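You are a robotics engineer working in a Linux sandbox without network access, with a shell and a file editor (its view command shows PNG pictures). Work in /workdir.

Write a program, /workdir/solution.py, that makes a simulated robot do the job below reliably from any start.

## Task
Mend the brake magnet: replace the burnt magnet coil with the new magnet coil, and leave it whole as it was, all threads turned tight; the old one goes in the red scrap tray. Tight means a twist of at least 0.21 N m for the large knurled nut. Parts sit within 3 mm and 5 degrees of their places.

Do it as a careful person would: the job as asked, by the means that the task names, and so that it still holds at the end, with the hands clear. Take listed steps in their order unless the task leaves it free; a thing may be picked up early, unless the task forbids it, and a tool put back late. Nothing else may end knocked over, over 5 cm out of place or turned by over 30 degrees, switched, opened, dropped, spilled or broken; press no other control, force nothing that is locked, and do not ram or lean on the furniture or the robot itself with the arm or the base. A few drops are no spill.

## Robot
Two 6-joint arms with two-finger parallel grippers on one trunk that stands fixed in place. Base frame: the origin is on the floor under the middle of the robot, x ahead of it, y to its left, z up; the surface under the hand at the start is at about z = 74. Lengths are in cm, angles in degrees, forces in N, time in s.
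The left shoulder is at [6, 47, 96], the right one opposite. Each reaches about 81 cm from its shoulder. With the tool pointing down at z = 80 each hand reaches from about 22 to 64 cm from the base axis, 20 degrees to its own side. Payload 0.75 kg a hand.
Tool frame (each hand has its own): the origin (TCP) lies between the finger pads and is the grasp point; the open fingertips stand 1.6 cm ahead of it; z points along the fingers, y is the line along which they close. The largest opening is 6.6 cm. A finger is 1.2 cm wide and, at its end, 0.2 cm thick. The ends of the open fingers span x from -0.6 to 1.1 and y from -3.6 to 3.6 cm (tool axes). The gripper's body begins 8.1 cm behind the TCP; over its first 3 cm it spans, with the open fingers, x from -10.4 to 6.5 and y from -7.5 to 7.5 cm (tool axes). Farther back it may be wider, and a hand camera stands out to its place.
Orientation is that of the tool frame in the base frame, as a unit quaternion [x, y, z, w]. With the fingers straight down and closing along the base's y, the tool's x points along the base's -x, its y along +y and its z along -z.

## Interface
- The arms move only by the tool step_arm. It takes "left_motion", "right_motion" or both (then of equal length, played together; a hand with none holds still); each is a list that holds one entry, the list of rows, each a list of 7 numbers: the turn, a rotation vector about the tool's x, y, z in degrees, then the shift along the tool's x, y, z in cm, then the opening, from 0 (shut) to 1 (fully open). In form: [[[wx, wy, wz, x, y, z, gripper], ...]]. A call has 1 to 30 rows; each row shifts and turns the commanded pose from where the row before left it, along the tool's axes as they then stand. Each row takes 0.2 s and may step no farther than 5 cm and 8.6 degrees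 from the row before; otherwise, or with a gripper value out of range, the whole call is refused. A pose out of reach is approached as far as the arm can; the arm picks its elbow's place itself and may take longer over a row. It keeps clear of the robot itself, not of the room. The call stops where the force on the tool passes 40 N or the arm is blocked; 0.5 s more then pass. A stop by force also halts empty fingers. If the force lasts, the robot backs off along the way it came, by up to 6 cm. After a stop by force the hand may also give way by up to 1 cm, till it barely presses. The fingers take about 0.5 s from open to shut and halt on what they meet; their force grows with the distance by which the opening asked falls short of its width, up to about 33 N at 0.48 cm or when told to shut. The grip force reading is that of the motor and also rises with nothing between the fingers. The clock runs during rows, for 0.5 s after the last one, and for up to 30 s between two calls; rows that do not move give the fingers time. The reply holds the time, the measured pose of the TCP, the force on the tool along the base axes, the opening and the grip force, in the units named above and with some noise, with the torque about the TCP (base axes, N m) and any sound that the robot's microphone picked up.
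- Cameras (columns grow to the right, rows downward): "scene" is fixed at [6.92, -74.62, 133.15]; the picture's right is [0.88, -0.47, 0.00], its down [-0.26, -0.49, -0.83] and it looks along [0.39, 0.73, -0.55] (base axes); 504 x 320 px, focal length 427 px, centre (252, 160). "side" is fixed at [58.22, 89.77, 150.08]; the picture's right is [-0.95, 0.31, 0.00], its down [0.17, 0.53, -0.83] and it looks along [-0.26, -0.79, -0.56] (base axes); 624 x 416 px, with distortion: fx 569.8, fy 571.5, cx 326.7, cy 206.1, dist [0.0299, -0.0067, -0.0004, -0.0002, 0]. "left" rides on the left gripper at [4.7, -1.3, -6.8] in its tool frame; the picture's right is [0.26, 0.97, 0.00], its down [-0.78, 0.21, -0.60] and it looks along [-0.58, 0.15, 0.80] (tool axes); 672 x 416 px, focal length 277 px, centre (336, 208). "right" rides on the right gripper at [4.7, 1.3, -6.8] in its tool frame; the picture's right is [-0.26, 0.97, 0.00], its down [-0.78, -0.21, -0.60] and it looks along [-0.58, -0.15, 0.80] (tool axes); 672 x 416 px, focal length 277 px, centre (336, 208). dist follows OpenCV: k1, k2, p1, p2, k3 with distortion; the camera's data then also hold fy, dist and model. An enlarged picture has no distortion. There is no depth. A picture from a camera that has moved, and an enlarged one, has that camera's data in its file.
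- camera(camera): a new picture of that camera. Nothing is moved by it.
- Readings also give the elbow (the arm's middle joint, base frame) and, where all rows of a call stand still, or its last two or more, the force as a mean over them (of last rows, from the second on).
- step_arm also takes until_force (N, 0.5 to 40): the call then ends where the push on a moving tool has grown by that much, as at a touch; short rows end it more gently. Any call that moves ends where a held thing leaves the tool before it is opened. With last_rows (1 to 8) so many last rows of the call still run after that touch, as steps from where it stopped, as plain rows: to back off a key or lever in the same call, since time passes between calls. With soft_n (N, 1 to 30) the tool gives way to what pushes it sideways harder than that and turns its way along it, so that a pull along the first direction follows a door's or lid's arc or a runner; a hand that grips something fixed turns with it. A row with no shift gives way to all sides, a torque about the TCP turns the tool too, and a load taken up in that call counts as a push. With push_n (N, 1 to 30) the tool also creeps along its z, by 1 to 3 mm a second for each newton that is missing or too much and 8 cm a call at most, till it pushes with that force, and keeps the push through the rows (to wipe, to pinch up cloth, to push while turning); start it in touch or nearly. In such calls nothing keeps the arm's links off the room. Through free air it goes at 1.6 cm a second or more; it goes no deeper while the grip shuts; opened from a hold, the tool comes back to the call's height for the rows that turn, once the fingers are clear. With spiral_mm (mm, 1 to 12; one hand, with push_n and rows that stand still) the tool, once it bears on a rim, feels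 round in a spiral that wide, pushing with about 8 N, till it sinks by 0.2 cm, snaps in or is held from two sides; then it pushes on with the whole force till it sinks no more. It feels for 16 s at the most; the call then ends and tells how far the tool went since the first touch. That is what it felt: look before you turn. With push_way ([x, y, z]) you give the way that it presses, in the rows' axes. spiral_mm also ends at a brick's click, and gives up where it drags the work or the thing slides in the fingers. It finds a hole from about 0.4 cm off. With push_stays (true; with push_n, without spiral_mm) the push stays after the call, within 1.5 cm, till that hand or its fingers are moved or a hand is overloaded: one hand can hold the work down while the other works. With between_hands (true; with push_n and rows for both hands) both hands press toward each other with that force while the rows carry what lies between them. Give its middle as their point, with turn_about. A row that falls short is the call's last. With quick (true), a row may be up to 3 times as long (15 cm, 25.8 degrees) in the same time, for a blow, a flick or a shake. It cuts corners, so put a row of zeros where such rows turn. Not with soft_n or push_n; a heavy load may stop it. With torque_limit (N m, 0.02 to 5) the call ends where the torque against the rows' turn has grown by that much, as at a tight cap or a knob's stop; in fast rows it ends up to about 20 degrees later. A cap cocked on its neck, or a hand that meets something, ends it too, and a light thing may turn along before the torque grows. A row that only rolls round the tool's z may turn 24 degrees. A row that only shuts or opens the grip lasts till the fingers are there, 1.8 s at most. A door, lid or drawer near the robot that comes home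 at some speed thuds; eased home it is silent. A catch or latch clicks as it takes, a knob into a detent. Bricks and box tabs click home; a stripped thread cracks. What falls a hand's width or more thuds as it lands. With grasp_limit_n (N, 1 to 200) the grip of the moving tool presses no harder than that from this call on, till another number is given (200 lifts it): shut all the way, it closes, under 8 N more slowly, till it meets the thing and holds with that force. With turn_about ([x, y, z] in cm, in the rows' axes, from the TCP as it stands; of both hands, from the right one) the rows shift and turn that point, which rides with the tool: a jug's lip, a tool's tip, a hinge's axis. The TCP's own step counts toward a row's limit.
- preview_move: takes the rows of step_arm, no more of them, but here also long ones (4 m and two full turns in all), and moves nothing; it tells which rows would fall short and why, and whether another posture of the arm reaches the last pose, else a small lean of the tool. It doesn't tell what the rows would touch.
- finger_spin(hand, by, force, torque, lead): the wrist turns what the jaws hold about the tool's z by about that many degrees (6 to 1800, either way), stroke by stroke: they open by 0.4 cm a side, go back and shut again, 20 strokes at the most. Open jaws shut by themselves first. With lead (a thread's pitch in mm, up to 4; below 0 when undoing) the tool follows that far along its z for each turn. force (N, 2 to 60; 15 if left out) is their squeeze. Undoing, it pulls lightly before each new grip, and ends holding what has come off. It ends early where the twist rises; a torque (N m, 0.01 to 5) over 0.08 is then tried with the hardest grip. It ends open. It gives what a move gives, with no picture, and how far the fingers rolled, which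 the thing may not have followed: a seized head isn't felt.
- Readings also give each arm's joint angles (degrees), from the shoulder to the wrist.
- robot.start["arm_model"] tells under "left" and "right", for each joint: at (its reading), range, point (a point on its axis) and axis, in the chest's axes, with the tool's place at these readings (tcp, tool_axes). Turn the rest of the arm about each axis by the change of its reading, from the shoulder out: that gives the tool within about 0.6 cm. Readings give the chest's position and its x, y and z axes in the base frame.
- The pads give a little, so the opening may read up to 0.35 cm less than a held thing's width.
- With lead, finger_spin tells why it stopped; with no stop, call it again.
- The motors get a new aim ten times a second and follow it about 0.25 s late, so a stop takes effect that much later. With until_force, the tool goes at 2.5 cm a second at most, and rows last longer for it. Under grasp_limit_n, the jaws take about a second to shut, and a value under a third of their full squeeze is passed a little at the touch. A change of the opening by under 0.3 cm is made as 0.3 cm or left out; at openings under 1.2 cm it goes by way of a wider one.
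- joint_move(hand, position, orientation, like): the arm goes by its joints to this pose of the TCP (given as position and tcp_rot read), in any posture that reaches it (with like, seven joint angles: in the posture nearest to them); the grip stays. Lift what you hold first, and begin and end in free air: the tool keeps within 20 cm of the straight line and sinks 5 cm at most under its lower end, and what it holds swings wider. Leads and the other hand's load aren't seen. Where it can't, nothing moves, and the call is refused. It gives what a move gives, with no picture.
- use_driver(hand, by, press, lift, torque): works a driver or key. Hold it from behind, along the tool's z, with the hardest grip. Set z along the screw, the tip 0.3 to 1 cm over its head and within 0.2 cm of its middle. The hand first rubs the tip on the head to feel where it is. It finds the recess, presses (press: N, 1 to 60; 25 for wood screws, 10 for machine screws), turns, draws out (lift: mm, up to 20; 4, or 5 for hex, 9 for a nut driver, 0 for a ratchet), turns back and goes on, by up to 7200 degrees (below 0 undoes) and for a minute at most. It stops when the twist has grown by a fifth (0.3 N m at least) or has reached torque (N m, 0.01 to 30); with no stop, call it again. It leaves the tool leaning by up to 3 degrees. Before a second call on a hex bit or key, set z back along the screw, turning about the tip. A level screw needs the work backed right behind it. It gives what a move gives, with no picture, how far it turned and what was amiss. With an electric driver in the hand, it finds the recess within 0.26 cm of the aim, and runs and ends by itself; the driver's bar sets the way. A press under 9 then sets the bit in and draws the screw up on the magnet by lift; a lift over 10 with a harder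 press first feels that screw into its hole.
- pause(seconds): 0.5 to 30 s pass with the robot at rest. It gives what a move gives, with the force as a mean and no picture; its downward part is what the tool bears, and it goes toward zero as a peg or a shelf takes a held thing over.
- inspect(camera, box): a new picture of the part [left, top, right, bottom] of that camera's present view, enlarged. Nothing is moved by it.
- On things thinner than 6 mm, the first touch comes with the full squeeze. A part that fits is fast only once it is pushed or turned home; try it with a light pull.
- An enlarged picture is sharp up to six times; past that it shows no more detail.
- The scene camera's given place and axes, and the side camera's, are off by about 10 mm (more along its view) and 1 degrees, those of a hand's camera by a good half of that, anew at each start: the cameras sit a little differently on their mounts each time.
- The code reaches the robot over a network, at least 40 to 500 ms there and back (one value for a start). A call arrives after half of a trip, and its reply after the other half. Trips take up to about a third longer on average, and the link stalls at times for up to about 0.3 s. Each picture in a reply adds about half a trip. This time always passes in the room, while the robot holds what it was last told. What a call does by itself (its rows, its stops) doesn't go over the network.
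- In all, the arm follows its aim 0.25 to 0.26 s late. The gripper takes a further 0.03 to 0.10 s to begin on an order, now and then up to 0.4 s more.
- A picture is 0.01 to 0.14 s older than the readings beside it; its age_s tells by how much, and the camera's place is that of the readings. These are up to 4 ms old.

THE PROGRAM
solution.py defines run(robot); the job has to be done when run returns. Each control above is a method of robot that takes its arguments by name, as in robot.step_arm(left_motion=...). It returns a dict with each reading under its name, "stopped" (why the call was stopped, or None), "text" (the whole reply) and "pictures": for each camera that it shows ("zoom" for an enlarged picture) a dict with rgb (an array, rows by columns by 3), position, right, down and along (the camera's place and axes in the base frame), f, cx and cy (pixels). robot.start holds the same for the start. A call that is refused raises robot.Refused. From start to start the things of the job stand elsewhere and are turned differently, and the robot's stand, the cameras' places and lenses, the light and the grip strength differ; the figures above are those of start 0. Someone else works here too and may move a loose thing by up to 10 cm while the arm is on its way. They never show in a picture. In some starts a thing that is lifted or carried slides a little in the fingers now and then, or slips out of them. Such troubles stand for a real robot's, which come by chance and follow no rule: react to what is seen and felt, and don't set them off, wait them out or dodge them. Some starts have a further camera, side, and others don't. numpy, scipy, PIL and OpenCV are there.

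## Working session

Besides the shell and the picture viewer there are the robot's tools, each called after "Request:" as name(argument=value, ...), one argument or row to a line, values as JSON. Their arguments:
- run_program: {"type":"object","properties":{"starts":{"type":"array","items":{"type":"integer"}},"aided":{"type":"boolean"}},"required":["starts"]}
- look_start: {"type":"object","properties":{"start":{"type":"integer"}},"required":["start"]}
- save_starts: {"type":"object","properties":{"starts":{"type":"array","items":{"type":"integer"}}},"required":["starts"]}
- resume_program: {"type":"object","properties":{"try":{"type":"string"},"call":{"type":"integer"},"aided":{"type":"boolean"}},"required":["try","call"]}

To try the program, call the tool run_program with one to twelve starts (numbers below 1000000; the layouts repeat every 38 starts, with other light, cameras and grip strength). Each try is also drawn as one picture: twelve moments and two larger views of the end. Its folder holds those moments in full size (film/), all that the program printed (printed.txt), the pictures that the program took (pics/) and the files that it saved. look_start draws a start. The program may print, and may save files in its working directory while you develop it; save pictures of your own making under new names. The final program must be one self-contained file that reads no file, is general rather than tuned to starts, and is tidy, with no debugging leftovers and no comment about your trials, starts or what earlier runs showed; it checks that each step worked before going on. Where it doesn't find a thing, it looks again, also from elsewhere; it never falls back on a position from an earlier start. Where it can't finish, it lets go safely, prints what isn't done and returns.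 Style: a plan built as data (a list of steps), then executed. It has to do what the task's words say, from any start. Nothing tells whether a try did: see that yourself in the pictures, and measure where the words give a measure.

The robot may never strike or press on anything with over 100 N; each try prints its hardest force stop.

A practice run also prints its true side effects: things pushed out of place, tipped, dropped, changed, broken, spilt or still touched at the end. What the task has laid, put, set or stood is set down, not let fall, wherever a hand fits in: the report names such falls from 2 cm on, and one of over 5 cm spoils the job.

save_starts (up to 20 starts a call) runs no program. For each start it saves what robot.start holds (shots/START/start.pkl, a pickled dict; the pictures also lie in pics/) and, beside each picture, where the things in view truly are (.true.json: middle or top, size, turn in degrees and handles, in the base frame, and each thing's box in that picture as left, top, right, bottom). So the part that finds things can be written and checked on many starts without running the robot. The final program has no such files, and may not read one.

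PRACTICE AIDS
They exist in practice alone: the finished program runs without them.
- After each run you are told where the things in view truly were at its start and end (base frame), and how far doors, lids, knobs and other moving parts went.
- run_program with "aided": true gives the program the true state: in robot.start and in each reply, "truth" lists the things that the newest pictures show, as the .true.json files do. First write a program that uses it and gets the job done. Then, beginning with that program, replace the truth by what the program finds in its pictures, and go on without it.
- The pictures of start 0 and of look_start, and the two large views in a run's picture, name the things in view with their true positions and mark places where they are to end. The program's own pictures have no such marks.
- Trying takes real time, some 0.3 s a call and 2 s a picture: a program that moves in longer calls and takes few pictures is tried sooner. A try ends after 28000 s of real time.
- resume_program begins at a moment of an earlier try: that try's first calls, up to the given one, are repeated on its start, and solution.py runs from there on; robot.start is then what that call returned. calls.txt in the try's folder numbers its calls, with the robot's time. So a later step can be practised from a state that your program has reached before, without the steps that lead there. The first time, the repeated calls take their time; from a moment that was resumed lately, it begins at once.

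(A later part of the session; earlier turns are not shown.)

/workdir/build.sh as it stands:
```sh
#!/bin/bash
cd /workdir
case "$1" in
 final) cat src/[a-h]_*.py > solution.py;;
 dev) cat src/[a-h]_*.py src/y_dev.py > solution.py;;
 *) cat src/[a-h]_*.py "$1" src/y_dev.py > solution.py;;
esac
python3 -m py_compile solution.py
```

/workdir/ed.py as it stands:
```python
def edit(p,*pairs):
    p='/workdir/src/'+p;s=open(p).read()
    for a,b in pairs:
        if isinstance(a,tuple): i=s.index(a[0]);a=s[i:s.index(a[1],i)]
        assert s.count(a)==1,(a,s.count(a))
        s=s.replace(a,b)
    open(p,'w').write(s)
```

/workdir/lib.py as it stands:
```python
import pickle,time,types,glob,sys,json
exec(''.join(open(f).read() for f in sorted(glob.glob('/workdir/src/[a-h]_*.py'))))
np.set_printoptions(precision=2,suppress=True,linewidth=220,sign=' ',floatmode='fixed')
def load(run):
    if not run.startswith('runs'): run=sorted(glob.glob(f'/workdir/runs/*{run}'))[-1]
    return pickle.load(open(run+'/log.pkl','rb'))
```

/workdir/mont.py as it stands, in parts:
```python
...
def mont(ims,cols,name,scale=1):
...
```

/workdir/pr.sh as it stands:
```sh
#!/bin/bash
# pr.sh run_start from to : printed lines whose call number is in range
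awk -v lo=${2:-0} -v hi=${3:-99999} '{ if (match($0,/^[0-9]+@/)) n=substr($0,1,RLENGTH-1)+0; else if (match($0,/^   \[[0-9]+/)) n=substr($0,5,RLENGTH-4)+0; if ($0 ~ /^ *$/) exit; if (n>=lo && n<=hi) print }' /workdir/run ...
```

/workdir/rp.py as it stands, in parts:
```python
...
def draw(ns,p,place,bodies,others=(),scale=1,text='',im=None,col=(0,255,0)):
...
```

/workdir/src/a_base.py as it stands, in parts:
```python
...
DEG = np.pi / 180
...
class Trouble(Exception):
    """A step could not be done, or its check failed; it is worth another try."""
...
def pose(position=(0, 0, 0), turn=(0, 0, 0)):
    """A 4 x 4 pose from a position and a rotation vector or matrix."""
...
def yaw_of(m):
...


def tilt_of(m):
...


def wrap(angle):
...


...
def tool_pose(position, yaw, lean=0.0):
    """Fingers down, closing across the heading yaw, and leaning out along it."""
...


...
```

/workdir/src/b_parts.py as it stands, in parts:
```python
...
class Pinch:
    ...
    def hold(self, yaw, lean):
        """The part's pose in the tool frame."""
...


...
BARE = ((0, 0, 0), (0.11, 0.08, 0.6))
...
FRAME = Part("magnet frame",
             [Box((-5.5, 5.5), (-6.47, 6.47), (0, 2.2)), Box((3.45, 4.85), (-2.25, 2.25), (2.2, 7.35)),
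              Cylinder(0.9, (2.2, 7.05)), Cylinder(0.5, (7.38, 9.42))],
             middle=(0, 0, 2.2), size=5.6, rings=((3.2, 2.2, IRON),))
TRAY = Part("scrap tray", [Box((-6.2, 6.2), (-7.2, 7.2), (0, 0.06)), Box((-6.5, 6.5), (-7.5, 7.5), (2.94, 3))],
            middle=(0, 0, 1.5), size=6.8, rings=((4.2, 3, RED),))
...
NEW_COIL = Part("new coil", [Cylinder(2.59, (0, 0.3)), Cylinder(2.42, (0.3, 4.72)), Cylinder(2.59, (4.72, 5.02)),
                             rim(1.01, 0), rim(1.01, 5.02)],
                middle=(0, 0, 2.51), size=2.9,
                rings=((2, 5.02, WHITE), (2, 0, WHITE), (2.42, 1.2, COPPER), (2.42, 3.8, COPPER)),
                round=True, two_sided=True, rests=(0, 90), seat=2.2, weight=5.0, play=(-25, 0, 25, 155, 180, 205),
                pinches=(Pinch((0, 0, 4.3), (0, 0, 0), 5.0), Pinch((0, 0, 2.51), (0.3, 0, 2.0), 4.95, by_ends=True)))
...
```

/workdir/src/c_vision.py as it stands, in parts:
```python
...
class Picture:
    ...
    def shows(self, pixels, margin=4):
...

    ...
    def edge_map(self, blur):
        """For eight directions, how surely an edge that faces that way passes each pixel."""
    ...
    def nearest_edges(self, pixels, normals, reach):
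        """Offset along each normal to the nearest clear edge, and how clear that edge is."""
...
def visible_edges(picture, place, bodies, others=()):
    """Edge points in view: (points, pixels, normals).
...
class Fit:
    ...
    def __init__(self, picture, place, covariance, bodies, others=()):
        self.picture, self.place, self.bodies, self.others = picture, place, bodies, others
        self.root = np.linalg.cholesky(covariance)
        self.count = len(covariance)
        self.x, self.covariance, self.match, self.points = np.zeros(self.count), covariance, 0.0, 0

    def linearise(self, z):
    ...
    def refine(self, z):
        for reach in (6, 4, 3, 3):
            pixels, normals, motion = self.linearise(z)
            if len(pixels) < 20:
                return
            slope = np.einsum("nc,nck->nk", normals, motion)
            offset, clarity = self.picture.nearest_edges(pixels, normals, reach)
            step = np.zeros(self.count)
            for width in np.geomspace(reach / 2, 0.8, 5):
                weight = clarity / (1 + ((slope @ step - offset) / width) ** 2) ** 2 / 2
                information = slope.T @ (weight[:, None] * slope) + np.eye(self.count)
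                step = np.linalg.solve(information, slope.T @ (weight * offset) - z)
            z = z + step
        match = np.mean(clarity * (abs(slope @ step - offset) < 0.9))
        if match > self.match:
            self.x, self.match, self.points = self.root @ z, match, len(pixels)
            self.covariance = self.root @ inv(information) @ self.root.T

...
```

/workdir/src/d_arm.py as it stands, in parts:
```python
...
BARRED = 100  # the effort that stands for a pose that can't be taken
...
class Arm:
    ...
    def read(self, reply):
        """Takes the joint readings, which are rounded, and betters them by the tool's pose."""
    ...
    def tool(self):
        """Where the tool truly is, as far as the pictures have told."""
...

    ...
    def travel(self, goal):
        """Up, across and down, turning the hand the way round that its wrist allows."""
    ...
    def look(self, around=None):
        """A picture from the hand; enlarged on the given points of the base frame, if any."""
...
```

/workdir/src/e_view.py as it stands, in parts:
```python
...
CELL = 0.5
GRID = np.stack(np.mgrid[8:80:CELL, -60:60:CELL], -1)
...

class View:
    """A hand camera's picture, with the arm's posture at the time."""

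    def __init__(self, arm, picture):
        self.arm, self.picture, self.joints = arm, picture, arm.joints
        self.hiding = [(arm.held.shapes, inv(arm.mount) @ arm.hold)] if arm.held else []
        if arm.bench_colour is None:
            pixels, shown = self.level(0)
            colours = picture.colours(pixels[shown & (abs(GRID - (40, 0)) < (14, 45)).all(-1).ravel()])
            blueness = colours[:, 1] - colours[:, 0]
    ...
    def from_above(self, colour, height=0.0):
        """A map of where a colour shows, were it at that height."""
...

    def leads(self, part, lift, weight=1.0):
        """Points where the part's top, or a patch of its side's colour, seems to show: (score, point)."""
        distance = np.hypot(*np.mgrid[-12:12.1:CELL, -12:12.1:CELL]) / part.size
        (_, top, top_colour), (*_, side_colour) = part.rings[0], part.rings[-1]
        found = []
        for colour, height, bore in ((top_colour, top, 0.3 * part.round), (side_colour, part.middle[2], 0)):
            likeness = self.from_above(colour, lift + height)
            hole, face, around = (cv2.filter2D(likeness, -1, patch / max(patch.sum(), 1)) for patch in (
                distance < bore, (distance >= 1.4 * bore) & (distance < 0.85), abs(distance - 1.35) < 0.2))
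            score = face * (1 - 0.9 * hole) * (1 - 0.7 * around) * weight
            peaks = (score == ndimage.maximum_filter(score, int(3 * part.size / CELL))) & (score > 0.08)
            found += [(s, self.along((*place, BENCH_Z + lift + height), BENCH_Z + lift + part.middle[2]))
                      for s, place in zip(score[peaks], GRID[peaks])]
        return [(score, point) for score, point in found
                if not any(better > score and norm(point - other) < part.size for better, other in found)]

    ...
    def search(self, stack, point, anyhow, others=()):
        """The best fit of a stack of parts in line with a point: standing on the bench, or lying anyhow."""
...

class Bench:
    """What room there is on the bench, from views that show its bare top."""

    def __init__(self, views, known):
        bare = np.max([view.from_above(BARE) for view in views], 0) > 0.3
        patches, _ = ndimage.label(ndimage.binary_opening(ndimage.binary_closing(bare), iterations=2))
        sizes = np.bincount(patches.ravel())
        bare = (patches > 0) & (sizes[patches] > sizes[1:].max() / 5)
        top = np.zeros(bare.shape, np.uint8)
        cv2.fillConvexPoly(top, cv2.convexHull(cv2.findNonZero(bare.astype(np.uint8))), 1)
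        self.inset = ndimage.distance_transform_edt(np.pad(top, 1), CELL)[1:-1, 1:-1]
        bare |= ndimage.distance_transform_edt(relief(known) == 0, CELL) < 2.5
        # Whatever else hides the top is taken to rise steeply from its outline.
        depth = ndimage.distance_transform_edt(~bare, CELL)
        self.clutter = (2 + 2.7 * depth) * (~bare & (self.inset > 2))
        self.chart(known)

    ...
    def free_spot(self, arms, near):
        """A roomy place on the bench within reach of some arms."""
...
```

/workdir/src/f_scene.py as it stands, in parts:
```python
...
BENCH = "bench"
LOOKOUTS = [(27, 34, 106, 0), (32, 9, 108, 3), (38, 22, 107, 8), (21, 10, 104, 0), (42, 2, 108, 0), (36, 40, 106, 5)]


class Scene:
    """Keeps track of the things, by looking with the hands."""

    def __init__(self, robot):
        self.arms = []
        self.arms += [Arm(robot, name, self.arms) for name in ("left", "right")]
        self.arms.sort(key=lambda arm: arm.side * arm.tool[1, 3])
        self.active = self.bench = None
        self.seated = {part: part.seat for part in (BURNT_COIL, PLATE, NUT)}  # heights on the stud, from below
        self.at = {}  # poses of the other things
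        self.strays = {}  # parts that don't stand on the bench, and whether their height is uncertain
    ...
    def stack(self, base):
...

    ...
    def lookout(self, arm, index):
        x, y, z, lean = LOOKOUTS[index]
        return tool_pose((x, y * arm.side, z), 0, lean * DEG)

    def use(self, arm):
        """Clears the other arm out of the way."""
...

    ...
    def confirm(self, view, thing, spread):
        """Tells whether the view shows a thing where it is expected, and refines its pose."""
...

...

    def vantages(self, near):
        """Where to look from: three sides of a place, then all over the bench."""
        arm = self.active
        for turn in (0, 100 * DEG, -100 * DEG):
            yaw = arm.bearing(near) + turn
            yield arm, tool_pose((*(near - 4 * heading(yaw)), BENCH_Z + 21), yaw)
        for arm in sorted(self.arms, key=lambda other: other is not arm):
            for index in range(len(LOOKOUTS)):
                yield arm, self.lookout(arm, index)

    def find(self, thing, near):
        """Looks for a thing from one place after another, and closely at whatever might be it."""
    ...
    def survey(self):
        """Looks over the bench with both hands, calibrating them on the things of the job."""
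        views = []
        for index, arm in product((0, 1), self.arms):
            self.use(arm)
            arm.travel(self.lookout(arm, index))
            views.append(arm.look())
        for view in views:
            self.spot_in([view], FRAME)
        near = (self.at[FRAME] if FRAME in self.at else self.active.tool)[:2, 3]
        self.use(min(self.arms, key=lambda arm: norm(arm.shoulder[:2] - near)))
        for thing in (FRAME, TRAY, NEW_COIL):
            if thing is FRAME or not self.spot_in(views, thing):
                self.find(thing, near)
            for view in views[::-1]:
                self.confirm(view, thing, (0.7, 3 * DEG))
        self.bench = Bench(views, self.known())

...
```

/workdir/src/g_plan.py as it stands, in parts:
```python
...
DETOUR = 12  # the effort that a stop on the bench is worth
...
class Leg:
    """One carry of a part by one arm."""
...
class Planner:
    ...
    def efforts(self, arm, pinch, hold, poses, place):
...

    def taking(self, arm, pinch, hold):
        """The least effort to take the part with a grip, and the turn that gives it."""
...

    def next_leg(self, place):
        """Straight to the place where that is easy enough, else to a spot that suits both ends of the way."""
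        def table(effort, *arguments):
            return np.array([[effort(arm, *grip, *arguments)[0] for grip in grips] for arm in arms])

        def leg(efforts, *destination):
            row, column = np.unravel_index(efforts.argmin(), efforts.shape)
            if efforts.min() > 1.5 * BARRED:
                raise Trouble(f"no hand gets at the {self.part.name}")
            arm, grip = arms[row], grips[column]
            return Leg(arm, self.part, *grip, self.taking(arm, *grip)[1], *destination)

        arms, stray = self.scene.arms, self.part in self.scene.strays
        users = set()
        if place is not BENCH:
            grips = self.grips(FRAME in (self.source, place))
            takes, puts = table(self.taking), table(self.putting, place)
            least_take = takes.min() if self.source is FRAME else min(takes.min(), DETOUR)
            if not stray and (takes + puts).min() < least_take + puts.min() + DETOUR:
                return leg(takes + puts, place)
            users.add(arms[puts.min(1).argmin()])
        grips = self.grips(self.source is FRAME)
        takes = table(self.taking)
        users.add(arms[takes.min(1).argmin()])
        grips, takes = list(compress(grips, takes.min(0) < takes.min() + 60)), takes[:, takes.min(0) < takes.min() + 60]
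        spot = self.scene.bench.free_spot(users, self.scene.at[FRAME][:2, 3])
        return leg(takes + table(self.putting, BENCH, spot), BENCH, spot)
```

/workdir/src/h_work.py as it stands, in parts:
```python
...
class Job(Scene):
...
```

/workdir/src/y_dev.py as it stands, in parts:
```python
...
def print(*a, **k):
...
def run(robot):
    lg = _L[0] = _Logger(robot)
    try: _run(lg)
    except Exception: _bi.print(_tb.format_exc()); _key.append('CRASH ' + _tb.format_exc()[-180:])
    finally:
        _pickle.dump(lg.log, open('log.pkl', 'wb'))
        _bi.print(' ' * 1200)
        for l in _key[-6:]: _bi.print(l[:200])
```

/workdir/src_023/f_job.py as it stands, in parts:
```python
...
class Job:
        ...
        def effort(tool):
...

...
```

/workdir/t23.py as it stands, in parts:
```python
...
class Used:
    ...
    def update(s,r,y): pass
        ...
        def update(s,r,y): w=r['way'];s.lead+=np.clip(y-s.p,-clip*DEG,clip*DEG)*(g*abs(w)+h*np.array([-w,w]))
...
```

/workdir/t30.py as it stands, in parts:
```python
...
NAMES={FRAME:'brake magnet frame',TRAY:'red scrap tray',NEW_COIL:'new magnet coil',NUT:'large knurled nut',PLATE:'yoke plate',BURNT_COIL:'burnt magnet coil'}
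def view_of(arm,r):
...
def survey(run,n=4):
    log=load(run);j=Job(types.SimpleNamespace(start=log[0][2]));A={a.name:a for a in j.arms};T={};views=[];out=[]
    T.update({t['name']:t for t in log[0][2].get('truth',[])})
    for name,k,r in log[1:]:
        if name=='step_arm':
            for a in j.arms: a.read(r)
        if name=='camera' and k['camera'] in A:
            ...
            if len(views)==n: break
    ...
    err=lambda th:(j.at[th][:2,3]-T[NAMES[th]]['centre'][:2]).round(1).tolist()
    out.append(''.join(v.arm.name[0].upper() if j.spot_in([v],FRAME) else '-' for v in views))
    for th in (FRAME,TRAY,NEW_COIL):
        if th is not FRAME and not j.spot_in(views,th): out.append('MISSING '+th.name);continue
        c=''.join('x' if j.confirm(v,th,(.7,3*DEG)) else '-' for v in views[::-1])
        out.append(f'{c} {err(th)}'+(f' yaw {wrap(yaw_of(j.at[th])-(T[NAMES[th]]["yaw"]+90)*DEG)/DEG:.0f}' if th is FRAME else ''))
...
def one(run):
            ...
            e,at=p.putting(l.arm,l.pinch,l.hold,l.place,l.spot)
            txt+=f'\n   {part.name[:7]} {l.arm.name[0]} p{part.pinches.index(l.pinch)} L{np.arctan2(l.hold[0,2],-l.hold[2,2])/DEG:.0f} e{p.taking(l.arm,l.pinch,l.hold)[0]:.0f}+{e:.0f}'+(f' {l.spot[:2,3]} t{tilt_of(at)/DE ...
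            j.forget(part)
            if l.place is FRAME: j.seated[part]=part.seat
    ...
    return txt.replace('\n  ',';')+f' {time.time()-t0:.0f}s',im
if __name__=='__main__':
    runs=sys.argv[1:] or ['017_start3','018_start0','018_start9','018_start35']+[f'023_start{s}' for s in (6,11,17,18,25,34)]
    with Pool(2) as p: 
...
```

View /workdir/v/a.png

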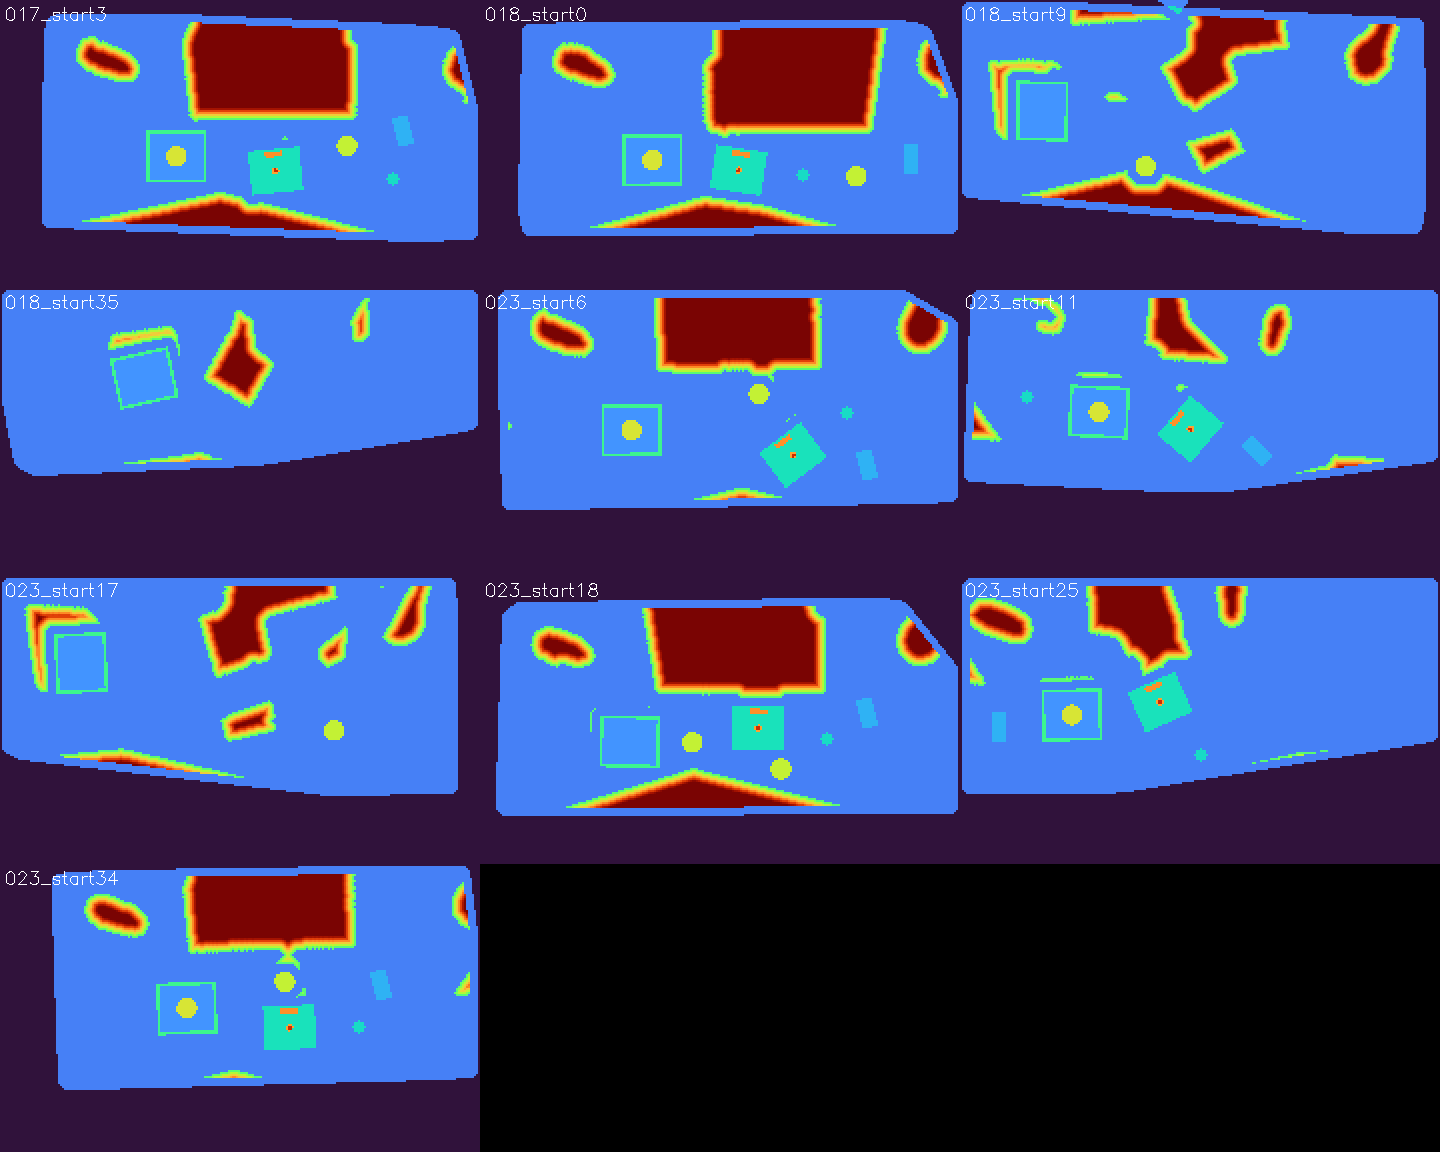

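```bash
cd /workdir && cat > t34.py <<'E'
# all searches for all leads in the survey views, without adopting: true/false statistics
from t30 import *
def views_of(run,n=4):
    log=load(run);j=Job(types.SimpleNamespace(start=log[0][2]));A={a.name:a for a in j.arms};T={};views=[]
    T.update({t['name']:t for t in log[0][2].get('truth',[])})
    for name,k,r in log[1:]:
        T.update({t['name']:t for t in r.get('truth',[])})
        if name=='step_arm' and len(views)<n:
            for a in j.arms: a.read(r)
        if name=='camera' and k['camera'] in A and len(views)<n: views.append(view_of(A[k['camera']],r))
    return j,views,T
def stats(f):
    p=f.picture;_,px,nm=visible_edges(p,f.place(f.x),f.bodies,f.others)
    if len(px)<20: return 0,0,0
    facing=np.round(np.arctan2(nm[:,1],nm[:,0])*8/np.pi).astype(int)%8
    at=np.clip(px+.5,0,p.size-1).astype(int)
    o=p.edge_map(0)[facing,at[:,1],at[:,0]]
    null=[]
    for d in((5,0),(-5,0),(0,5),(0,-5),(3,3),(-3,-3),(3,-3),(-3,3)):
        off,cl=p.nearest_edges(px+d,nm,3);null.append(np.mean(cl*(abs(off)<.9)))
    return o.mean(),np.mean(null),norm(f.place(f.x)[:3,3])
def one(run):
    j,views,T=views_of(run);out=[]
    for iv,v in enumerate(views):
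        for th in(FRAME,TRAY,NEW_COIL):
            for k,(_,pt) in enumerate(j.leads([v],th)):
                f=v.search(j.stack(th),pt,False);e=norm(f.pose[:2,3]-T[NAMES[th]]['centre'][:2])
                ye=abs(wrap(yaw_of(f.pose)-(T[NAMES[th]]['yaw']+90)*DEG))/DEG if th is FRAME else 0
                im=None
                if f.merit>.5 and e>5: im=draw(globals(),f.picture,f.place(f.x),f.bodies,f.others,text=f'{run} {th.name} {f.merit:.2f}')
                out.append((run,iv,th.name,k,e,ye,f.match,f.merit,f.points,*stats(f),im))
    return out
if __name__=='__main__':
    runs=['018_start9','018_start35']+[f'023_start{s}' for s in (6,11,17,18,25,34)]
    with Pool(2) as p: out=sum(p.map(one,runs),[])
    pickle.dump(out,open('d34.pkl','wb'))
E
time python3 t34.py; cat > t35.py <<'E'
import pickle,numpy as np
from mont import mont
out=pickle.load(open('d34.pkl','rb'))
for n in('magnet frame','scrap tray','new coil'):
    for tr in(1,0):
        o=sorted([x for x in out if x[2]==n and (x[4]<5)==tr and (tr or x[7]>.42)],key=lambda x:x[7]*(1 if tr else -1))
        print(n,'TRUE' if tr else 'FALSE',len(o))
        for x in o[:9]: print('  ',x[0][4:],x[1],x[3],'e%.1f y%.0f match %.2f merit %.2f n%d orient %.2f null %.2f dist %.0f'%x[4:12])
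ims=[x[-1] for x in out if x[-1] is not None];mont(ims[:6],3,'v/a.png',.7)
E
python3 t35.py
```

```text
magnet frame TRUE 15
   start6 2 0 e1.7 y0 match 0.65 merit 0.65 n653 orient 0.63 null 0.19 dist 50
   start18 2 0 e1.9 y3 match 0.69 merit 0.69 n755 orient 0.62 null 0.23 dist 46
   start18 1 0 e0.5 y1 match 0.70 merit 0.70 n549 orient 0.68 null 0.24 dist 51
   start34 2 0 e0.6 y2 match 0.71 merit 0.71 n738 orient 0.65 null 0.21 dist 47
   start9 0 0 e2.3 y3 match 0.73 merit 0.73 n692 orient 0.66 null 0.25 dist 53
   start34 1 1 e1.8 y3 match 0.73 merit 0.73 n588 orient 0.66 null 0.25 dist 47
   start11 3 0 e3.7 y8 match 0.75 merit 0.75 n861 orient 0.58 null 0.30 dist 44
   start6 3 0 e0.6 y0 match 0.76 merit 0.76 n829 orient 0.59 null 0.25 dist 44
   start35 3 0 e0.6 y1 match 0.78 merit 0.78 n903 orient 0.61 null 0.27 dist 47
magnet frame FALSE 13
   start25 2 2 e42.2 y132 match 0.76 merit 0.76 n339 orient 0.56 null 0.26 dist 76
   start17 3 1 e43.4 y56 match 0.72 merit 0.72 n407 orient 0.64 null 0.19 dist 73
   start35 1 1 e43.0 y12 match 0.66 merit 0.66 n563 orient 0.49 null 0.26 dist 78
   start6 3 2 e51.7 y75 match 0.66 merit 0.66 n885 orient 0.51 null 0.28 dist 74
   start25 3 2 e41.0 y59 match 0.65 merit 0.65 n943 orient 0.53 null 0.25 dist 73
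   start18 3 1 e37.5 y37 match 0.64 merit 0.64 n939 orient 0.54 null 0.30 dist 66
   start11 2 2 e47.3 y83 match 0.63 merit 0.63 n945 orient 0.54 null 0.25 dist 77
   start34 3 2 e48.9 y42 match 0.63 merit 0.63 n943 orient 0.51 null 0.28 dist 74
   start35 3 2 e45.3 y3 match 0.61 merit 0.61 n951 orient 0.53 null 0.29 dist 77
scrap tray TRUE 15
   start35 2 0 e3.3 y0 match 0.78 merit 0.78 n655 orient 0.75 null 0.23 dist 47
   start18 2 0 e3.1 y0 match 0.81 merit 0.81 n770 orient 0.83 null 0.08 dist 44
   start17 3 0 e0.6 y0 match 0.82 merit 0.82 n635 orient 0.76 null 0.23 dist 51
   start34 2 0 e0.3 y0 match 0.85 merit 0.85 n647 orient 0.77 null 0.31 dist 43
   start25 1 0 e0.9 y0 match 0.85 merit 0.85 n655 orient 0.77 null 0.23 dist 46
   start9 1 0 e1.3 y0 match 0.86 merit 0.86 n647 orient 0.78 null 0.28 dist 42
   start6 3 0 e0.9 y0 match 0.88 merit 0.88 n524 orient 0.81 null 0.29 dist 53
   start34 3 0 e2.0 y0 match 0.88 merit 0.88 n464 orient 0.79 null 0.31 dist 48
   start11 1 0 e2.3 y0 match 0.89 merit 0.89 n636 orient 0.80 null 0.14 dist 49
scrap tray FALSE 21
   start18 3 0 e6.3 y0 match 0.92 merit 0.92 n390 orient 0.77 null 0.17 dist 51
   start17 2 0 e7.0 y0 match 0.88 merit 0.88 n450 orient 0.77 null 0.16 dist 64
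   start25 3 0 e11.1 y0 match 0.87 merit 0.87 n530 orient 0.74 null 0.21 dist 50
   start35 0 1 e11.3 y0 match 0.86 merit 0.86 n306 orient 0.81 null 0.31 dist 52
   start6 2 0 e10.8 y0 match 0.85 merit 0.85 n712 orient 0.70 null 0.18 dist 49
   start18 0 0 e13.1 y0 match 0.82 merit 0.82 n526 orient 0.80 null 0.22 dist 46
   start11 3 0 e12.6 y0 match 0.80 merit 0.80 n558 orient 0.74 null 0.17 dist 52
   start6 0 0 e6.2 y0 match 0.79 merit 0.79 n534 orient 0.81 null 0.19 dist 50
   start35 3 0 e8.5 y0 match 0.79 merit 0.79 n457 orient 0.83 null 0.20 dist 49
new coil TRUE 10
   start18 0 0 e2.3 y0 match 0.47 merit 0.47 n239 orient 0.80 null 0.25 dist 52
   start18 0 1 e2.9 y0 match 0.60 merit 0.60 n230 orient 0.83 null 0.23 dist 51
   start11 2 0 e1.5 y0 match 0.68 merit 0.68 n262 orient 0.85 null 0.24 dist 48
   start25 2 0 e2.1 y0 match 0.72 merit 0.72 n261 orient 0.85 null 0.23 dist 48
   start17 0 0 e0.9 y0 match 0.73 merit 0.73 n231 orient 0.85 null 0.25 dist 45
   start17 3 0 e2.8 y0 match 0.73 merit 0.73 n267 orient 0.85 null 0.21 dist 54
   start17 3 2 e2.8 y0 match 0.73 merit 0.73 n267 orient 0.86 null 0.21 dist 54
   start17 2 0 e1.2 y0 match 0.76 merit 0.76 n256 orient 0.86 null 0.25 dist 46
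   start18 2 0 e1.2 y0 match 0.81 merit 0.81 n240 orient 0.88 null 0.20 dist 41
new coil FALSE 17
   start9 2 0 e17.9 y0 match 0.86 merit 0.86 n132 orient 0.87 null 0.22 dist 47
   start9 3 0 e18.4 y0 match 0.84 merit 0.84 n219 orient 0.90 null 0.21 dist 42
   start6 3 0 e15.6 y0 match 0.79 merit 0.79 n261 orient 0.80 null 0.26 dist 49
   start35 3 1 e28.6 y0 match 0.74 merit 0.74 n80 orient 0.72 null 0.24 dist 57
   start18 3 1 e34.7 y0 match 0.71 merit 0.71 n266 orient 0.53 null 0.23 dist 61
   start34 3 1 e42.9 y0 match 0.71 merit 0.71 n272 orient 0.53 null 0.25 dist 69
   start35 3 0 e43.7 y0 match 0.71 merit 0.71 n272 orient 0.53 null 0.26 dist 75
   start17 2 1 e39.8 y0 match 0.71 merit 0.71 n272 orient 0.48 null 0.24 dist 64
   start25 3 0 e36.7 y0 match 0.69 merit 0.69 n270 orient 0.54 null 0.26 dist 69
real	6m13.834s
user	11m41.853s
sys	0m2.918s
```

```bash
cd /workdir && python3 - <<'E'
from ed import edit
edit('c_vision.py',
("        self.x, self.covariance, self.match, self.points = np.zeros(self.count), covariance, 0.0, 0\n",
 "        self.x, self.covariance = np.zeros(self.count), covariance\n        self.match, self.points = 0.0, 0  # the share of the edges that were found, and how many were sought\n"),
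("        match = np.mean(clarity * (abs(slope @ step - offset) < 0.9))\n",
 "        match = np.mean(clarity * (abs(slope @ step - offset) < 0.9)) - 0.003 * max(0, z @ z - 20)\n"))
edit('f_scene.py',
(("LOOKOUTS =","\n\nclass Scene"),'''LOOKOUTS = [(27, 34, 106, 0, 0), (32, 9, 108, 0, 3), (33, 20, 107, -80, 0), (38, 22, 107, 0, 8), (42, 2, 108, 0, 0),
            (36, 40, 106, 0, 5), (32, 30, 106, 45, 0)]  # the left hand's x, y, z, yaw and lean
FARTHEST = 70  # from a shoulder to a thing that can be worked on
'''),
('''        x, y, z, lean = LOOKOUTS[index]
        return tool_pose((x, y * arm.side, z), 0, lean * DEG)''','''        x, y, z, yaw, lean = LOOKOUTS[index]
        return tool_pose((x, y * arm.side, z), yaw * arm.side * DEG, lean * DEG)'''),
(('    def leads(','    def vantages'),'''    def leads(self, views, thing, weight):
        """The likeliest points for a thing in some views: (view, point)."""
        weight = weight * np.any([norm(GRID - arm.shoulder[:2], axis=-1) < FARTHEST for arm in self.arms], 0)
        leads = [(score, view, point) for view in views for score, point in view.leads(*self.stack(thing)[-1], weight)]
        return [lead[1:] for lead in sorted(leads, key=lambda lead: -lead[0])[:3]]

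    def spot_in(self, views, thing, weight):
        return any(self.spot(view, thing, point) for view, point in self.leads(views, thing, weight))

'''),
(('        views = []\n','        self.bench = Bench'),'''        def amid_bare_top(thing):
            return np.clip(4 * mean_around(bare_top(views), thing.size + 1.5, thing.size + 4.5) - 0.6, 0, 1)

        views = []
        for arm in self.arms:
            self.use(arm)
            for index in range(3):
                arm.travel(self.lookout(arm, index))
                views.append(arm.look())
        near = self.active.tool[:2, 3]
        if self.spot_in(views, FRAME, amid_bare_top(FRAME)):
            near = self.at[FRAME][:2, 3]
            for view in views:
                self.spot_in([view], FRAME, norm(GRID - near, axis=-1) < 10)
        self.use(min(self.arms, key=lambda arm: norm(arm.shoulder[:2] - near)))
        for thing in (FRAME, TRAY, NEW_COIL):
            if thing is FRAME or not self.spot_in(views, thing, amid_bare_top(thing)):
                self.find(thing, near)
            for view in views[::-1]:
                self.confirm(view, thing, (0.7, 3 * DEG))
'''))
edit('e_view.py',
(('        distance = np.hypot(*np.mgrid','        (_, top, top_colour)'),''),
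('''            hole, face, around = (cv2.filter2D(likeness, -1, patch / max(patch.sum(), 1)) for patch in (
                distance < bore, (distance >= 1.4 * bore) & (distance < 0.85), abs(distance - 1.35) < 0.2))
''','''            hole, face, around = (mean_around(likeness, *np.multiply(ring, part.size))
                                  for ring in ((0, bore), (1.4 * bore, 0.85), (1.15, 1.55)))
'''),
('''class View:
''','''def mean_around(values, inner, outer):
    """For each cell of a map, the mean over a ring round it."""
    distance = np.hypot(*np.mgrid[-12:12.1:CELL, -12:12.1:CELL])
    ring = (distance >= inner) & (distance < outer)
    return cv2.filter2D(values.astype(float), -1, ring / max(ring.sum(), 1))


class View:
'''),
('''class Bench:
''','''def bare_top(views):
    """A map of where the bench's top shows."""
    bare = np.max([view.from_above(BARE) for view in views], 0) > 0.3
    patches, _ = ndimage.label(ndimage.binary_opening(ndimage.binary_closing(bare), iterations=2))
    sizes = np.bincount(patches.ravel())
    return (patches > 0) & (sizes[patches] > sizes[1:].max(initial=0) / 5)


class Bench:
'''),
(('''        bare = np.max([view.from_above(BARE) for view in views], 0) > 0.3
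        patches''','        top = np.zeros'),'        bare = bare_top(views)\n'))
edit('g_plan.py',(('    def next_leg','        return leg(takes + table'),'@@'),('''@@        return leg(takes + table(self.putting, BENCH, spot), BENCH, spot)
''','''    def table(self, effort, grips, *arguments):
        return np.array([[effort(arm, *grip, *arguments)[0] for grip in grips] for arm in self.scene.arms])

    def best(self, efforts, grips, *destination):
        row, column = np.unravel_index(efforts.argmin(), efforts.shape)
        if efforts.min() > 1.5 * BARRED:
            raise Trouble(f"no hand gets at the {self.part.name}")
        arm, grip = self.scene.arms[row], grips[column]
        return Leg(arm, self.part, *grip, self.taking(arm, *grip)[1], *destination)

    def to_bench(self, *next_arm):
        """A leg to a free spot that suits the arm that takes the part, and the next one."""
        grips = self.grips(self.source is FRAME)
        takes = self.table(self.taking, grips)
        taker, fair = self.scene.arms[takes.min(1).argmin()], takes.min(0) < takes.min() + 60
        spot = self.scene.bench.free_spot({taker, *next_arm}, self.scene.at[FRAME][:2, 3])
        grips = list(compress(grips, fair))
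        return self.best(takes[:, fair] + self.table(self.putting, grips, BENCH, spot), grips, BENCH, spot)

    def next_leg(self, place):
        """Straight to the place where that is easy enough, else by way of the bench."""
        if place is BENCH:
            return self.to_bench()
        grips = self.grips(FRAME in (self.source, place))
        takes, puts = self.table(self.taking, grips), self.table(self.putting, grips, place)
        stray, seated = self.part in self.scene.strays, self.source is FRAME
        detour = (takes.min() if seated else min(takes.min(), DETOUR)) + DETOUR + puts.min()
        if stray or detour < (takes + puts).min():
            leg = self.to_bench(self.scene.arms[puts.min(1).argmin()])
            if stray or seated or norm((leg.spot - self.scene.at[self.part])[:2, 3]) > 5:
                return leg
        return self.best(takes + puts, grips, place)
'''))
s=open('t30.py').read()
a=s.index("    out.append(''.join(v.arm");b=s.index("        c=''.join")
s=s[:a]+'''    amid=lambda thing:np.clip(4 * mean_around(bare_top(views), thing.size + 1.5, thing.size + 4.5) - 0.6, 0, 1)
    out.append(str(j.spot_in(views,FRAME,amid(FRAME))));near=j.at[FRAME][:2,3]
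    out.append(''.join(v.arm.name[0].upper() if j.spot_in([v],FRAME,norm(GRID-near,axis=-1)<10) else '-' for v in views))
    for th in (FRAME,TRAY,NEW_COIL):
        if th is not FRAME and not j.spot_in(views,th,amid(th)): out.append('MISSING '+th.name);continue
'''+s[b:]
s=s.replace("txt+=f'\\n   {part.name[:7]} {l.arm.name[0]} p{part.pinches.index(l.pinch)} L{np.arctan2(l.hold[0,2],-l.hold[2,2])/DEG:.0f} e{p.taking(l.arm,l.pinch,l.hold)[0]:.0f}+{e:.0f}'+(f' {l.spot[:2,3]} t{tilt_of(at)/DEG:.0f}'","txt+=f'\\n   {part.name[:1]}:{l.arm.name[0]} L{np.arctan2(l.hold[0,2],-l.hold[2,2])/DEG+.01:.0f} e{p.taking(l.arm,l.pinch,l.hold)[0]:.0f}+{e:.0f}'+(f' {l.spot[0,3]:.0f},{l.spot[1,3]:.0f}'")
open('t30.py','w').write(s)
E
time python3 t30.py 2>&1 | cut -c1-420
```

```text
017_start3 29s True | -RLR | xxxx [0.1, 0.3] yaw -1 | xxxx [1.4, -1.4] | xxx- [-0.1, -0.5]; k:r L0 e0+0 35,-38; y:r L0 e1+0 47,-41; b:r L0 e0+5 38,2; b:l L8 e1+1; n:r L-7 e2+1; y:r L0 e0+1; k:r L0 e0+0 5s
018_start0 30s True | -RLR | xxxx [0.5, 0.0] yaw 0 | xxxx [0.2, -0.3] | x-x- [0.6, 0.3]; k:r L0 e0+0 36,-21; y:r L0 e1+0 40,-48; b:l L-14 e2+1; n:r L0 e0+1; y:r L0 e0+1; k:r L0 e0+0 4s
018_start9 29s True | R-RL | xxxx [-0.0, 0.2] yaw 0 | xxx- [-1.2, 0.0] | xxx- [-0.4, -0.1]; k:r L0 e1+0 37,-21; y:r L-7 e1+1 47,-28; b:r L-7 e0+6 33,6; b:l L8 e1+1; n:l L-14 e1+16; y:r L-7 e1+1; k:r L0 e0+1 6s
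018_start35 19s True | ---R | xxx- [0.3, 1.0] yaw 0 | xxxx [0.4, 0.2] | x-x- [0.4, 0.3]; k:r L0 e20+0 40,-19; y:r L-7 e20+1 40,-31; b:r L-14 e6+1 36,6; b:l L0 e0+0; n:r L-14 e4+6; y:r L-7 e1+20; k:r L0 e0+20 6s
023_start6 26s True | -RLR | xxx- [-0.0, -0.3] yaw 0 | xx-x [-0.4, -0.2] | x--- [0.0, 0.2]; k:r L0 e0+0 48,-32; y:r L0 e0+0 36,-37; b:r L-7 e1+1 40,2; b:l L0 e0+0; n:r L-14 e6+1; y:r L0 e0+0; k:r L0 e0+0 4s
023_start11 18s True | ---L | xx-x [-0.5, -0.9] yaw -2 | xxxx [-0.5, -1.2] | -x-- [-1.4, -0.7]; k:l L0 e9+0 54,44; y:l L-7 e8+1 35,14; b:l L-14 e3+1; n:r L0 e1+0 34,-8; n:l L-14 e1+3; y:l L-7 e1+8; k:l L0 e0+9 5s
023_start17 24s True | --R- | xxxx [-0.3, 0.2] yaw 0 | xxx- [0.2, -0.1] | xx-x [-0.0, 0.2]; k:r L0 e8+0 49,-36; y:r L-14 e2+3 34,-36; b:r L-7 e1+2 34,-3; b:l L0 e2+0; n:r L-7 e1+1; y:r L-14 e3+2; k:r L0 e0+8 6s
023_start18 27s True | -RLR | xxx- [-0.7, 0.4] yaw -0 | xx-x [-1.2, 0.3] | xxxx [-1.6, 0.3]; k:r L0 e0+0 39,-27; y:r L0 e1+0 46,-37; b:r L0 e0+5 32,-16; b:l L38 e30+6; n:r L-14 e6+2; y:r L0 e0+1; k:r L0 e0+0 7s
023_start25 19s True | ---L | xxxx [0.0, 0.7] yaw 2 | xxx- [0.6, -0.1] | xx-- [0.3, 0.6]; k:l L0 e0+0 42,50; y:l L0 e1+0 33,18; b:l L0 e1+0; n:r L-15 e2+2 38,-6; n:l L-14 e1+2; y:l L0 e0+1; k:l L0 e0+0 6s
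023_start34 24s True | -RLR | xxxx [-0.3, 0.8] yaw 2 | xxxx [-0.8, 1.0] | x--- [-0.1, 1.0]; k:r L0 e0+0 39,-30; y:r L0 e1+0 50,-36; b:r L0 e0+0 35,0; b:l L0 e0+0; n:r L0 e3+0; y:r L0 e0+1; k:r L0 e0+0 4s
real	2m49.226s
user	5m19.855s
sys	0m6.077s
```

```bash
cd /workdir && python3 - <<'E'
from ed import edit
edit('f_scene.py',(('        for arm in self.arms:\n            self.use(arm)\n            for index in range(3)','        near = self.active.tool'),'''        for indices, arm in product(([0], [1, 2]), self.arms):
            self.use(arm)
            for index in indices:
                arm.travel(self.lookout(arm, index))
                views.append(arm.look())
'''))
E
./build.sh dev; python3 -m pyflakes solution.py 2>/dev/null | head
```

```text
(no output)
```

Request:
run_program(
  starts=[18,11],
  aided=true,
)

```text
start 18: the program ran to its end; ended at 479 s after 230 calls; force stops 8, the hardest at 40 N; side effects: none; picture: runs/024_start18/film.png
truly, at the start (base frame, cm): brake magnet frame middle [42.3, -10.2, 78.7], turned -91.0 degrees; new magnet coil middle [39.8, 6.4, 76.5], turned 71.0 degrees; yoke plate middle [43.8, -10.2, 81.8], turned -91.0 degrees; large knurled nut middle [42.3, -10.2, 83.4], turned -91.0 degrees; burnt magnet coil middle [42.3, -10.2, 78.7], turned -91.0 degrees; scrap top [39.5, 22.0, 74.4], turned -90.0 degrees; red scrap tray middle [39.5, 22.0, 75.5], turned -90.0 degrees; leaflet middle [60.4, -6.1, 87.3], turned -91.0 degrees
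truly, at the end (base frame, cm): brake magnet frame middle [42.3, -10.2, 78.7], turned -91.0 degrees; new magnet coil middle [42.3, -10.3, 78.7], turned 99.0 degrees; yoke plate middle [43.8, -10.3, 81.8], turned -91.0 degrees; large knurled nut middle [42.3, -10.2, 83.4], turned -164.0 degrees; burnt magnet coil middle [39.4, 21.7, 76.9], turned -71.0 degrees; scrap top [39.5, 22.0, 74.4], turned -90.0 degrees; red scrap tray middle [39.5, 22.0, 75.5], turned -90.0 degrees
3/388 [ 41.91 -10.11  74.  ] y0.4 t0 T[42.3, -10.2, 78.7] -91.0 0
195@392 settle 0.05 miss [-0.    0.04  0.09]
199@400 comes_off False z 85.38
   [220 step_arm t=463.2] stopped in row 5 (right hand): the torque grew by the amount asked; the commanded pose is  []
226@470 screw_on True twists [-0.07  0.03  0.06  0.53 -0.1  -0.34 -0.57]
229@474 confirm magnet frame r 1 m0.65/0.65/554 [ 41.9  -10.06  74.  ] y0.4 t0 T[42.3, -10.2, 78.7] -91.0 0
229@474 check_seat m0.76/0.76/106 [ 0.01 -0.02  0.12] [-0.57  0.79  0.  ] T[42.3, -10.2, 83.4] -164.0 0
Done: screw the nut on tight
Done: take the hands clear
                                                                                                                                                                                                                                                                                                                                                                                                                                                                                                                                                                                                                                                                                                                                                                                                                                                                                                                                                                                                                                                                                                                                                                                                                                                
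   [123 step_arm t=278.1] stopped in row 4 (right hand): the force on the tool passed its limit at 40 N (the reading []
Trying again: stopped in row 4 (right hand): the force on the tool passed its limit at 40 N (the readings are from after the stop)
   [124 step_arm t=281.2] stopped in row 4 (right hand): the force on the tool passed its limit at 40 N (the reading []
Trying again: stopped in row 4 (right hand): the force on the tool passed its limit at 40 N (the readings are from after the stop)
   [220 step_arm t=463.2] stopped in row 5 (right hand): the torque grew by the amount asked; the commanded pose is  []
226@470 screw_on True twists [-0.07  0.03  0.06  0.53 -0.1  -0.34 -0.57]

start 11: the program ran to its end; ended at 739 s after 392 calls; force stops 0; side effects: none; picture: runs/024_start11/film.png
truly, at the start (base frame, cm): brake magnet frame middle [46.3, 4.2, 78.7], turned -39.0 degrees; new magnet coil middle [52.3, -13.1, 76.5], turned -135.0 degrees; yoke plate middle [47.3, 5.4, 81.8], turned -39.0 degrees; large knurled nut middle [46.3, 4.2, 83.4], turned -39.0 degrees; burnt magnet coil middle [46.3, 4.2, 78.7], turned -39.0 degrees; scrap top [49.5, 27.0, 74.4], turned -90.0 degrees; red scrap tray middle [49.5, 27.0, 75.5], turned -90.0 degrees
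truly, at the end (base frame, cm): brake magnet frame middle [46.3, 4.2, 78.7], turned -39.0 degrees; new magnet coil middle [46.3, 4.1, 78.7], turned -114.0 degrees; yoke plate middle [53.8, 43.8, 74.5], turned 90.0 degrees; large knurled nut middle [37.5, 44.5, 75.0], turned 145.0 degrees; burnt magnet coil middle [49.7, 26.8, 76.9], turned 36.0 degrees; scrap top [49.5, 27.0, 74.4], turned -90.0 degrees; red scrap tray middle [49.5, 27.0, 75.5], turned -90.0 degrees
43.5]
378@711 confirm yoke plate l 1 m0.96/0.96/201 [ 47.55  44.01  72.98] y-179.5 t9 STRAY True T[53.8, 43.8, 74.5] 90.0 0
380@714 confirm yoke plate l 0 m0.39/0.39/193 [ 47.55  44.01  72.98] y-179.5 t9 STRAY True T[53.8, 43.8, 74.5] 90.0 0
Trying again: the yoke plate is not where it was
385@719 spot yoke plate l True m0.88/0.88/240 [ 46.74  43.84  72.74] y-179.8 t9 STRAY True T[53.8, 43.8, 74.5] 90.0 0
385@719 next_leg ===== yoke plate > bench left pinch 1 lean -7 turn 0 efforts 48.8 1.6 tilt 0 [ 49.5  43.5]
387@730 confirm yoke plate l 1 m0.95/0.95/200 [ 47.43  43.55  72.96] y180.0 t8 STRAY True T[53.8, 43.8, 74.5] 90.0 0
389@732 confirm yoke plate l 0 m0.39/0.39/189 [ 47.43  43.55  72.96] y180.0 t8 STRAY True T[53.8, 43.8, 74.5] 90.0 0
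Trying again: the yoke plate is not where it was
Stopped: the yoke plate did not get to its place. Not done: refit the yoke plate; screw the nut on tight; take the hands clear
                                                                                                                                                                                                                                                                                                                                                                                                                                                                                                                                                                                                                                                                                                                                                                                                                                                                                                                                                                                                                                                                                                                                                                                                                                                
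Trying again: the yoke plate is not where it was
Trying again: the yoke plate is not where it was
Trying again: the yoke plate is not where it was
Trying again: the yoke plate is not where it was
Trying again: the yoke plate is not where it was
Stopped: the yoke plate did not get to its place. Not done: refit the yoke plate; screw the nut on tight; take the hands clear
```

```bash
cd /workdir && sed -i "s/_bi.print(' ' \* 1200)/_bi.print(' ' * 600)/" src/y_dev.py; ./pr.sh 024_start18 0 135 150 | grep -v -E "^[0-9@]+ confirm .* 1 m" | sed 's/stopped in row/row/; s/the force on the tool passed its limit at 40 N.*/FORCE/'
```

```text
13@21 spot magnet frame r True m0.80/0.80/872 [ 41.9  -10.46  74.  ] y-1.0 t0 T[42.3, -10.2, 78.7] -91.0 0
13@21 spot magnet frame r False m0.13/0.13/686 at [36.   -3.5  83.71] T[42.3, -10.2, 78.7] -91.0 0
13@21 spot magnet frame r True m0.65/0.65/535 [ 42.21 -10.35  74.  ] y-2.2 t0 T[42.3, -10.2, 78.7] -91.0 0
13@21 spot magnet frame l True m0.73/0.73/772 [40.61 -9.   74.  ] y-3.1 t0 T[42.3, -10.2, 78.7] -91.0 0
13@21 spot magnet frame l True m0.71/0.71/929 [40.23 -9.09 74.  ] y-2.2 t0 T[42.3, -10.2, 78.7] -91.0 0
13@21 spot magnet frame r True m0.80/0.80/872 [ 41.88 -10.44  74.  ] y-1.1 t0 T[42.3, -10.2, 78.7] -91.0 0
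13@21 spot magnet frame r True m0.69/0.69/912 [ 42.03 -10.44  74.  ] y-1.3 t0 T[42.3, -10.2, 78.7] -91.0 0
16@48 spot magnet frame r True m0.73/0.73/827 [ 42.16 -10.36  74.  ] y-0.7 t0 T[42.3, -10.2, 78.7] -91.0 0
16@48 spot scrap tray l True m0.69/0.69/772 [ 38.58  22.8   75.5 ] y179.3 t0 T[39.5, 22.0, 75.5] -90.0 0
16@48 spot new coil l True m0.69/0.69/255 [ 38.34   7.19  76.51] y-0.0 t0 T[39.8, 6.4, 76.5] 71.0 0
Done: look over the bench
16@48 next_leg ===== knurled nut > bench right pinch 0 lean -0 turn 45 efforts 0.0 0.2 tilt 0 [ 39.5 -27. ]
43@134 comes_off False z 85.41
44@139 settle 0.15 miss [-0.14 -0.03  0.33]
47@145 comes_off True z 86.39
50@153 check_hold [ 0.26  0.    2.44] lean 0.1 rel [ -2.84 -16.96   3.28] tilt 0.5 yaw 44.3 T[39.4, -27.3, 78.3] 64.0 0
52@156 lower True to 0.00 rel [ -2.55 -16.77  -0.02] tilt 0.3 yaw 44.2
Done: take off the nut
55@160 next_leg ===== yoke plate > bench right pinch 0 lean -0 turn 0 efforts 0.7 0.0 tilt 0 [ 47.  -36.5]
65@177 check_hold [ 1.41 -0.01  1.9 ] lean 0.3 rel [  3.24 -26.92   3.53] tilt 0.7 yaw 14.5 T[47.0, -36.7, 78.1] -76.0 0
67@180 lower True to -0.00 rel [  3.45 -26.82  -0.  ] tilt 0.5 yaw 13.9
Done: take off the yoke plate
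70@185 next_leg ===== burnt coil > bench right pinch 0 lean -0 turn 25 efforts 0.3 0.7 tilt 0 [ 31.5   0. ]
79@201 check_hold [-0.06 -0.    4.2 ] lean 1.9 rel [-10.1   10.28   3.92] tilt 2.2 yaw 29.2 T[32.1, -0.1, 80.3] -86.0 1
81@205 lower True to 0.00 rel [-10.09  10.19   0.08] tilt 0.3 yaw 29.0
84@209 next_leg ===== burnt coil > scrap tray left pinch 0 lean -0 turn -75 efforts 0.3 0.1 tilt 0 
96@229 settle 0.5 miss [-0.24  0.31 -0.7 ]
98@233 check_hold [-0.04  0.01  4.33] lean 1.4 rel [-4.61 33.34 10.8 ] tilt 2.0 yaw -30.5 T[37.6, 22.0, 87.3] -71.0 1
100@236 check_hold [-0.01 -0.01  4.29] lean 1.2 rel [-3.   32.96  4.27] tilt 0.4 yaw -31.2 T[39.4, 21.6, 80.9] -72.0 1
102@240 lower True to 0.40 rel [-3.01 33.05  0.29] tilt 0.4 yaw -30.7
Done: put the burnt coil in the scrap tray
105@243 next_leg ===== new coil > magnet frame right pinch 0 lean -14 turn 60 efforts 2.5 1.7 tilt 0 
116@262 settle 0.5 miss [-0.3  -0.38 -1.57]
   [117 step_arm t=263.4] row 3 (right hand): FORCE
Trying again: row 3 (right hand): FORCE
   [118 step_arm t=265.6] row 3 (right hand): FORCE
Trying again: row 3 (right hand): FORCE
   [119 step_arm t=267.9] row 4 (right hand): FORCE
Trying again: row 4 (right hand): FORCE
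   [120 step_arm t=270.2] row 4 (right hand): FORCE
Trying again: row 4 (right hand): FORCE
   [121 step_arm t=273.0] row 4 (right hand): FORCE
Trying again: row 4 (right hand): FORCE
   [122 step_arm t=275.5] row 4 (right hand): FORCE
Trying again: row 4 (right hand): FORCE
   [123 step_arm t=278.1] row 4 (right hand): FORCE
Trying again: row 4 (right hand): FORCE
   [124 step_arm t=281.2] row 4 (right hand): FORCE
Trying again: row 4 (right hand): FORCE
126@287 check_hold [ 0.66  0.03  4.29] lean -4.4 rel [ -5.74 -34.12   4.05] tilt 11.2 yaw 59.3 T[36.4, -44.6, 80.5] 73.0 10
128@291 lower True to 0.00 rel [ -6.27 -34.92  -0.05] tilt 0.3 yaw 59.0
131@295 next_leg ===== new coil > magnet frame right pinch 0 lean -0 turn -60 efforts 0.1 0.3 tilt 0 
```

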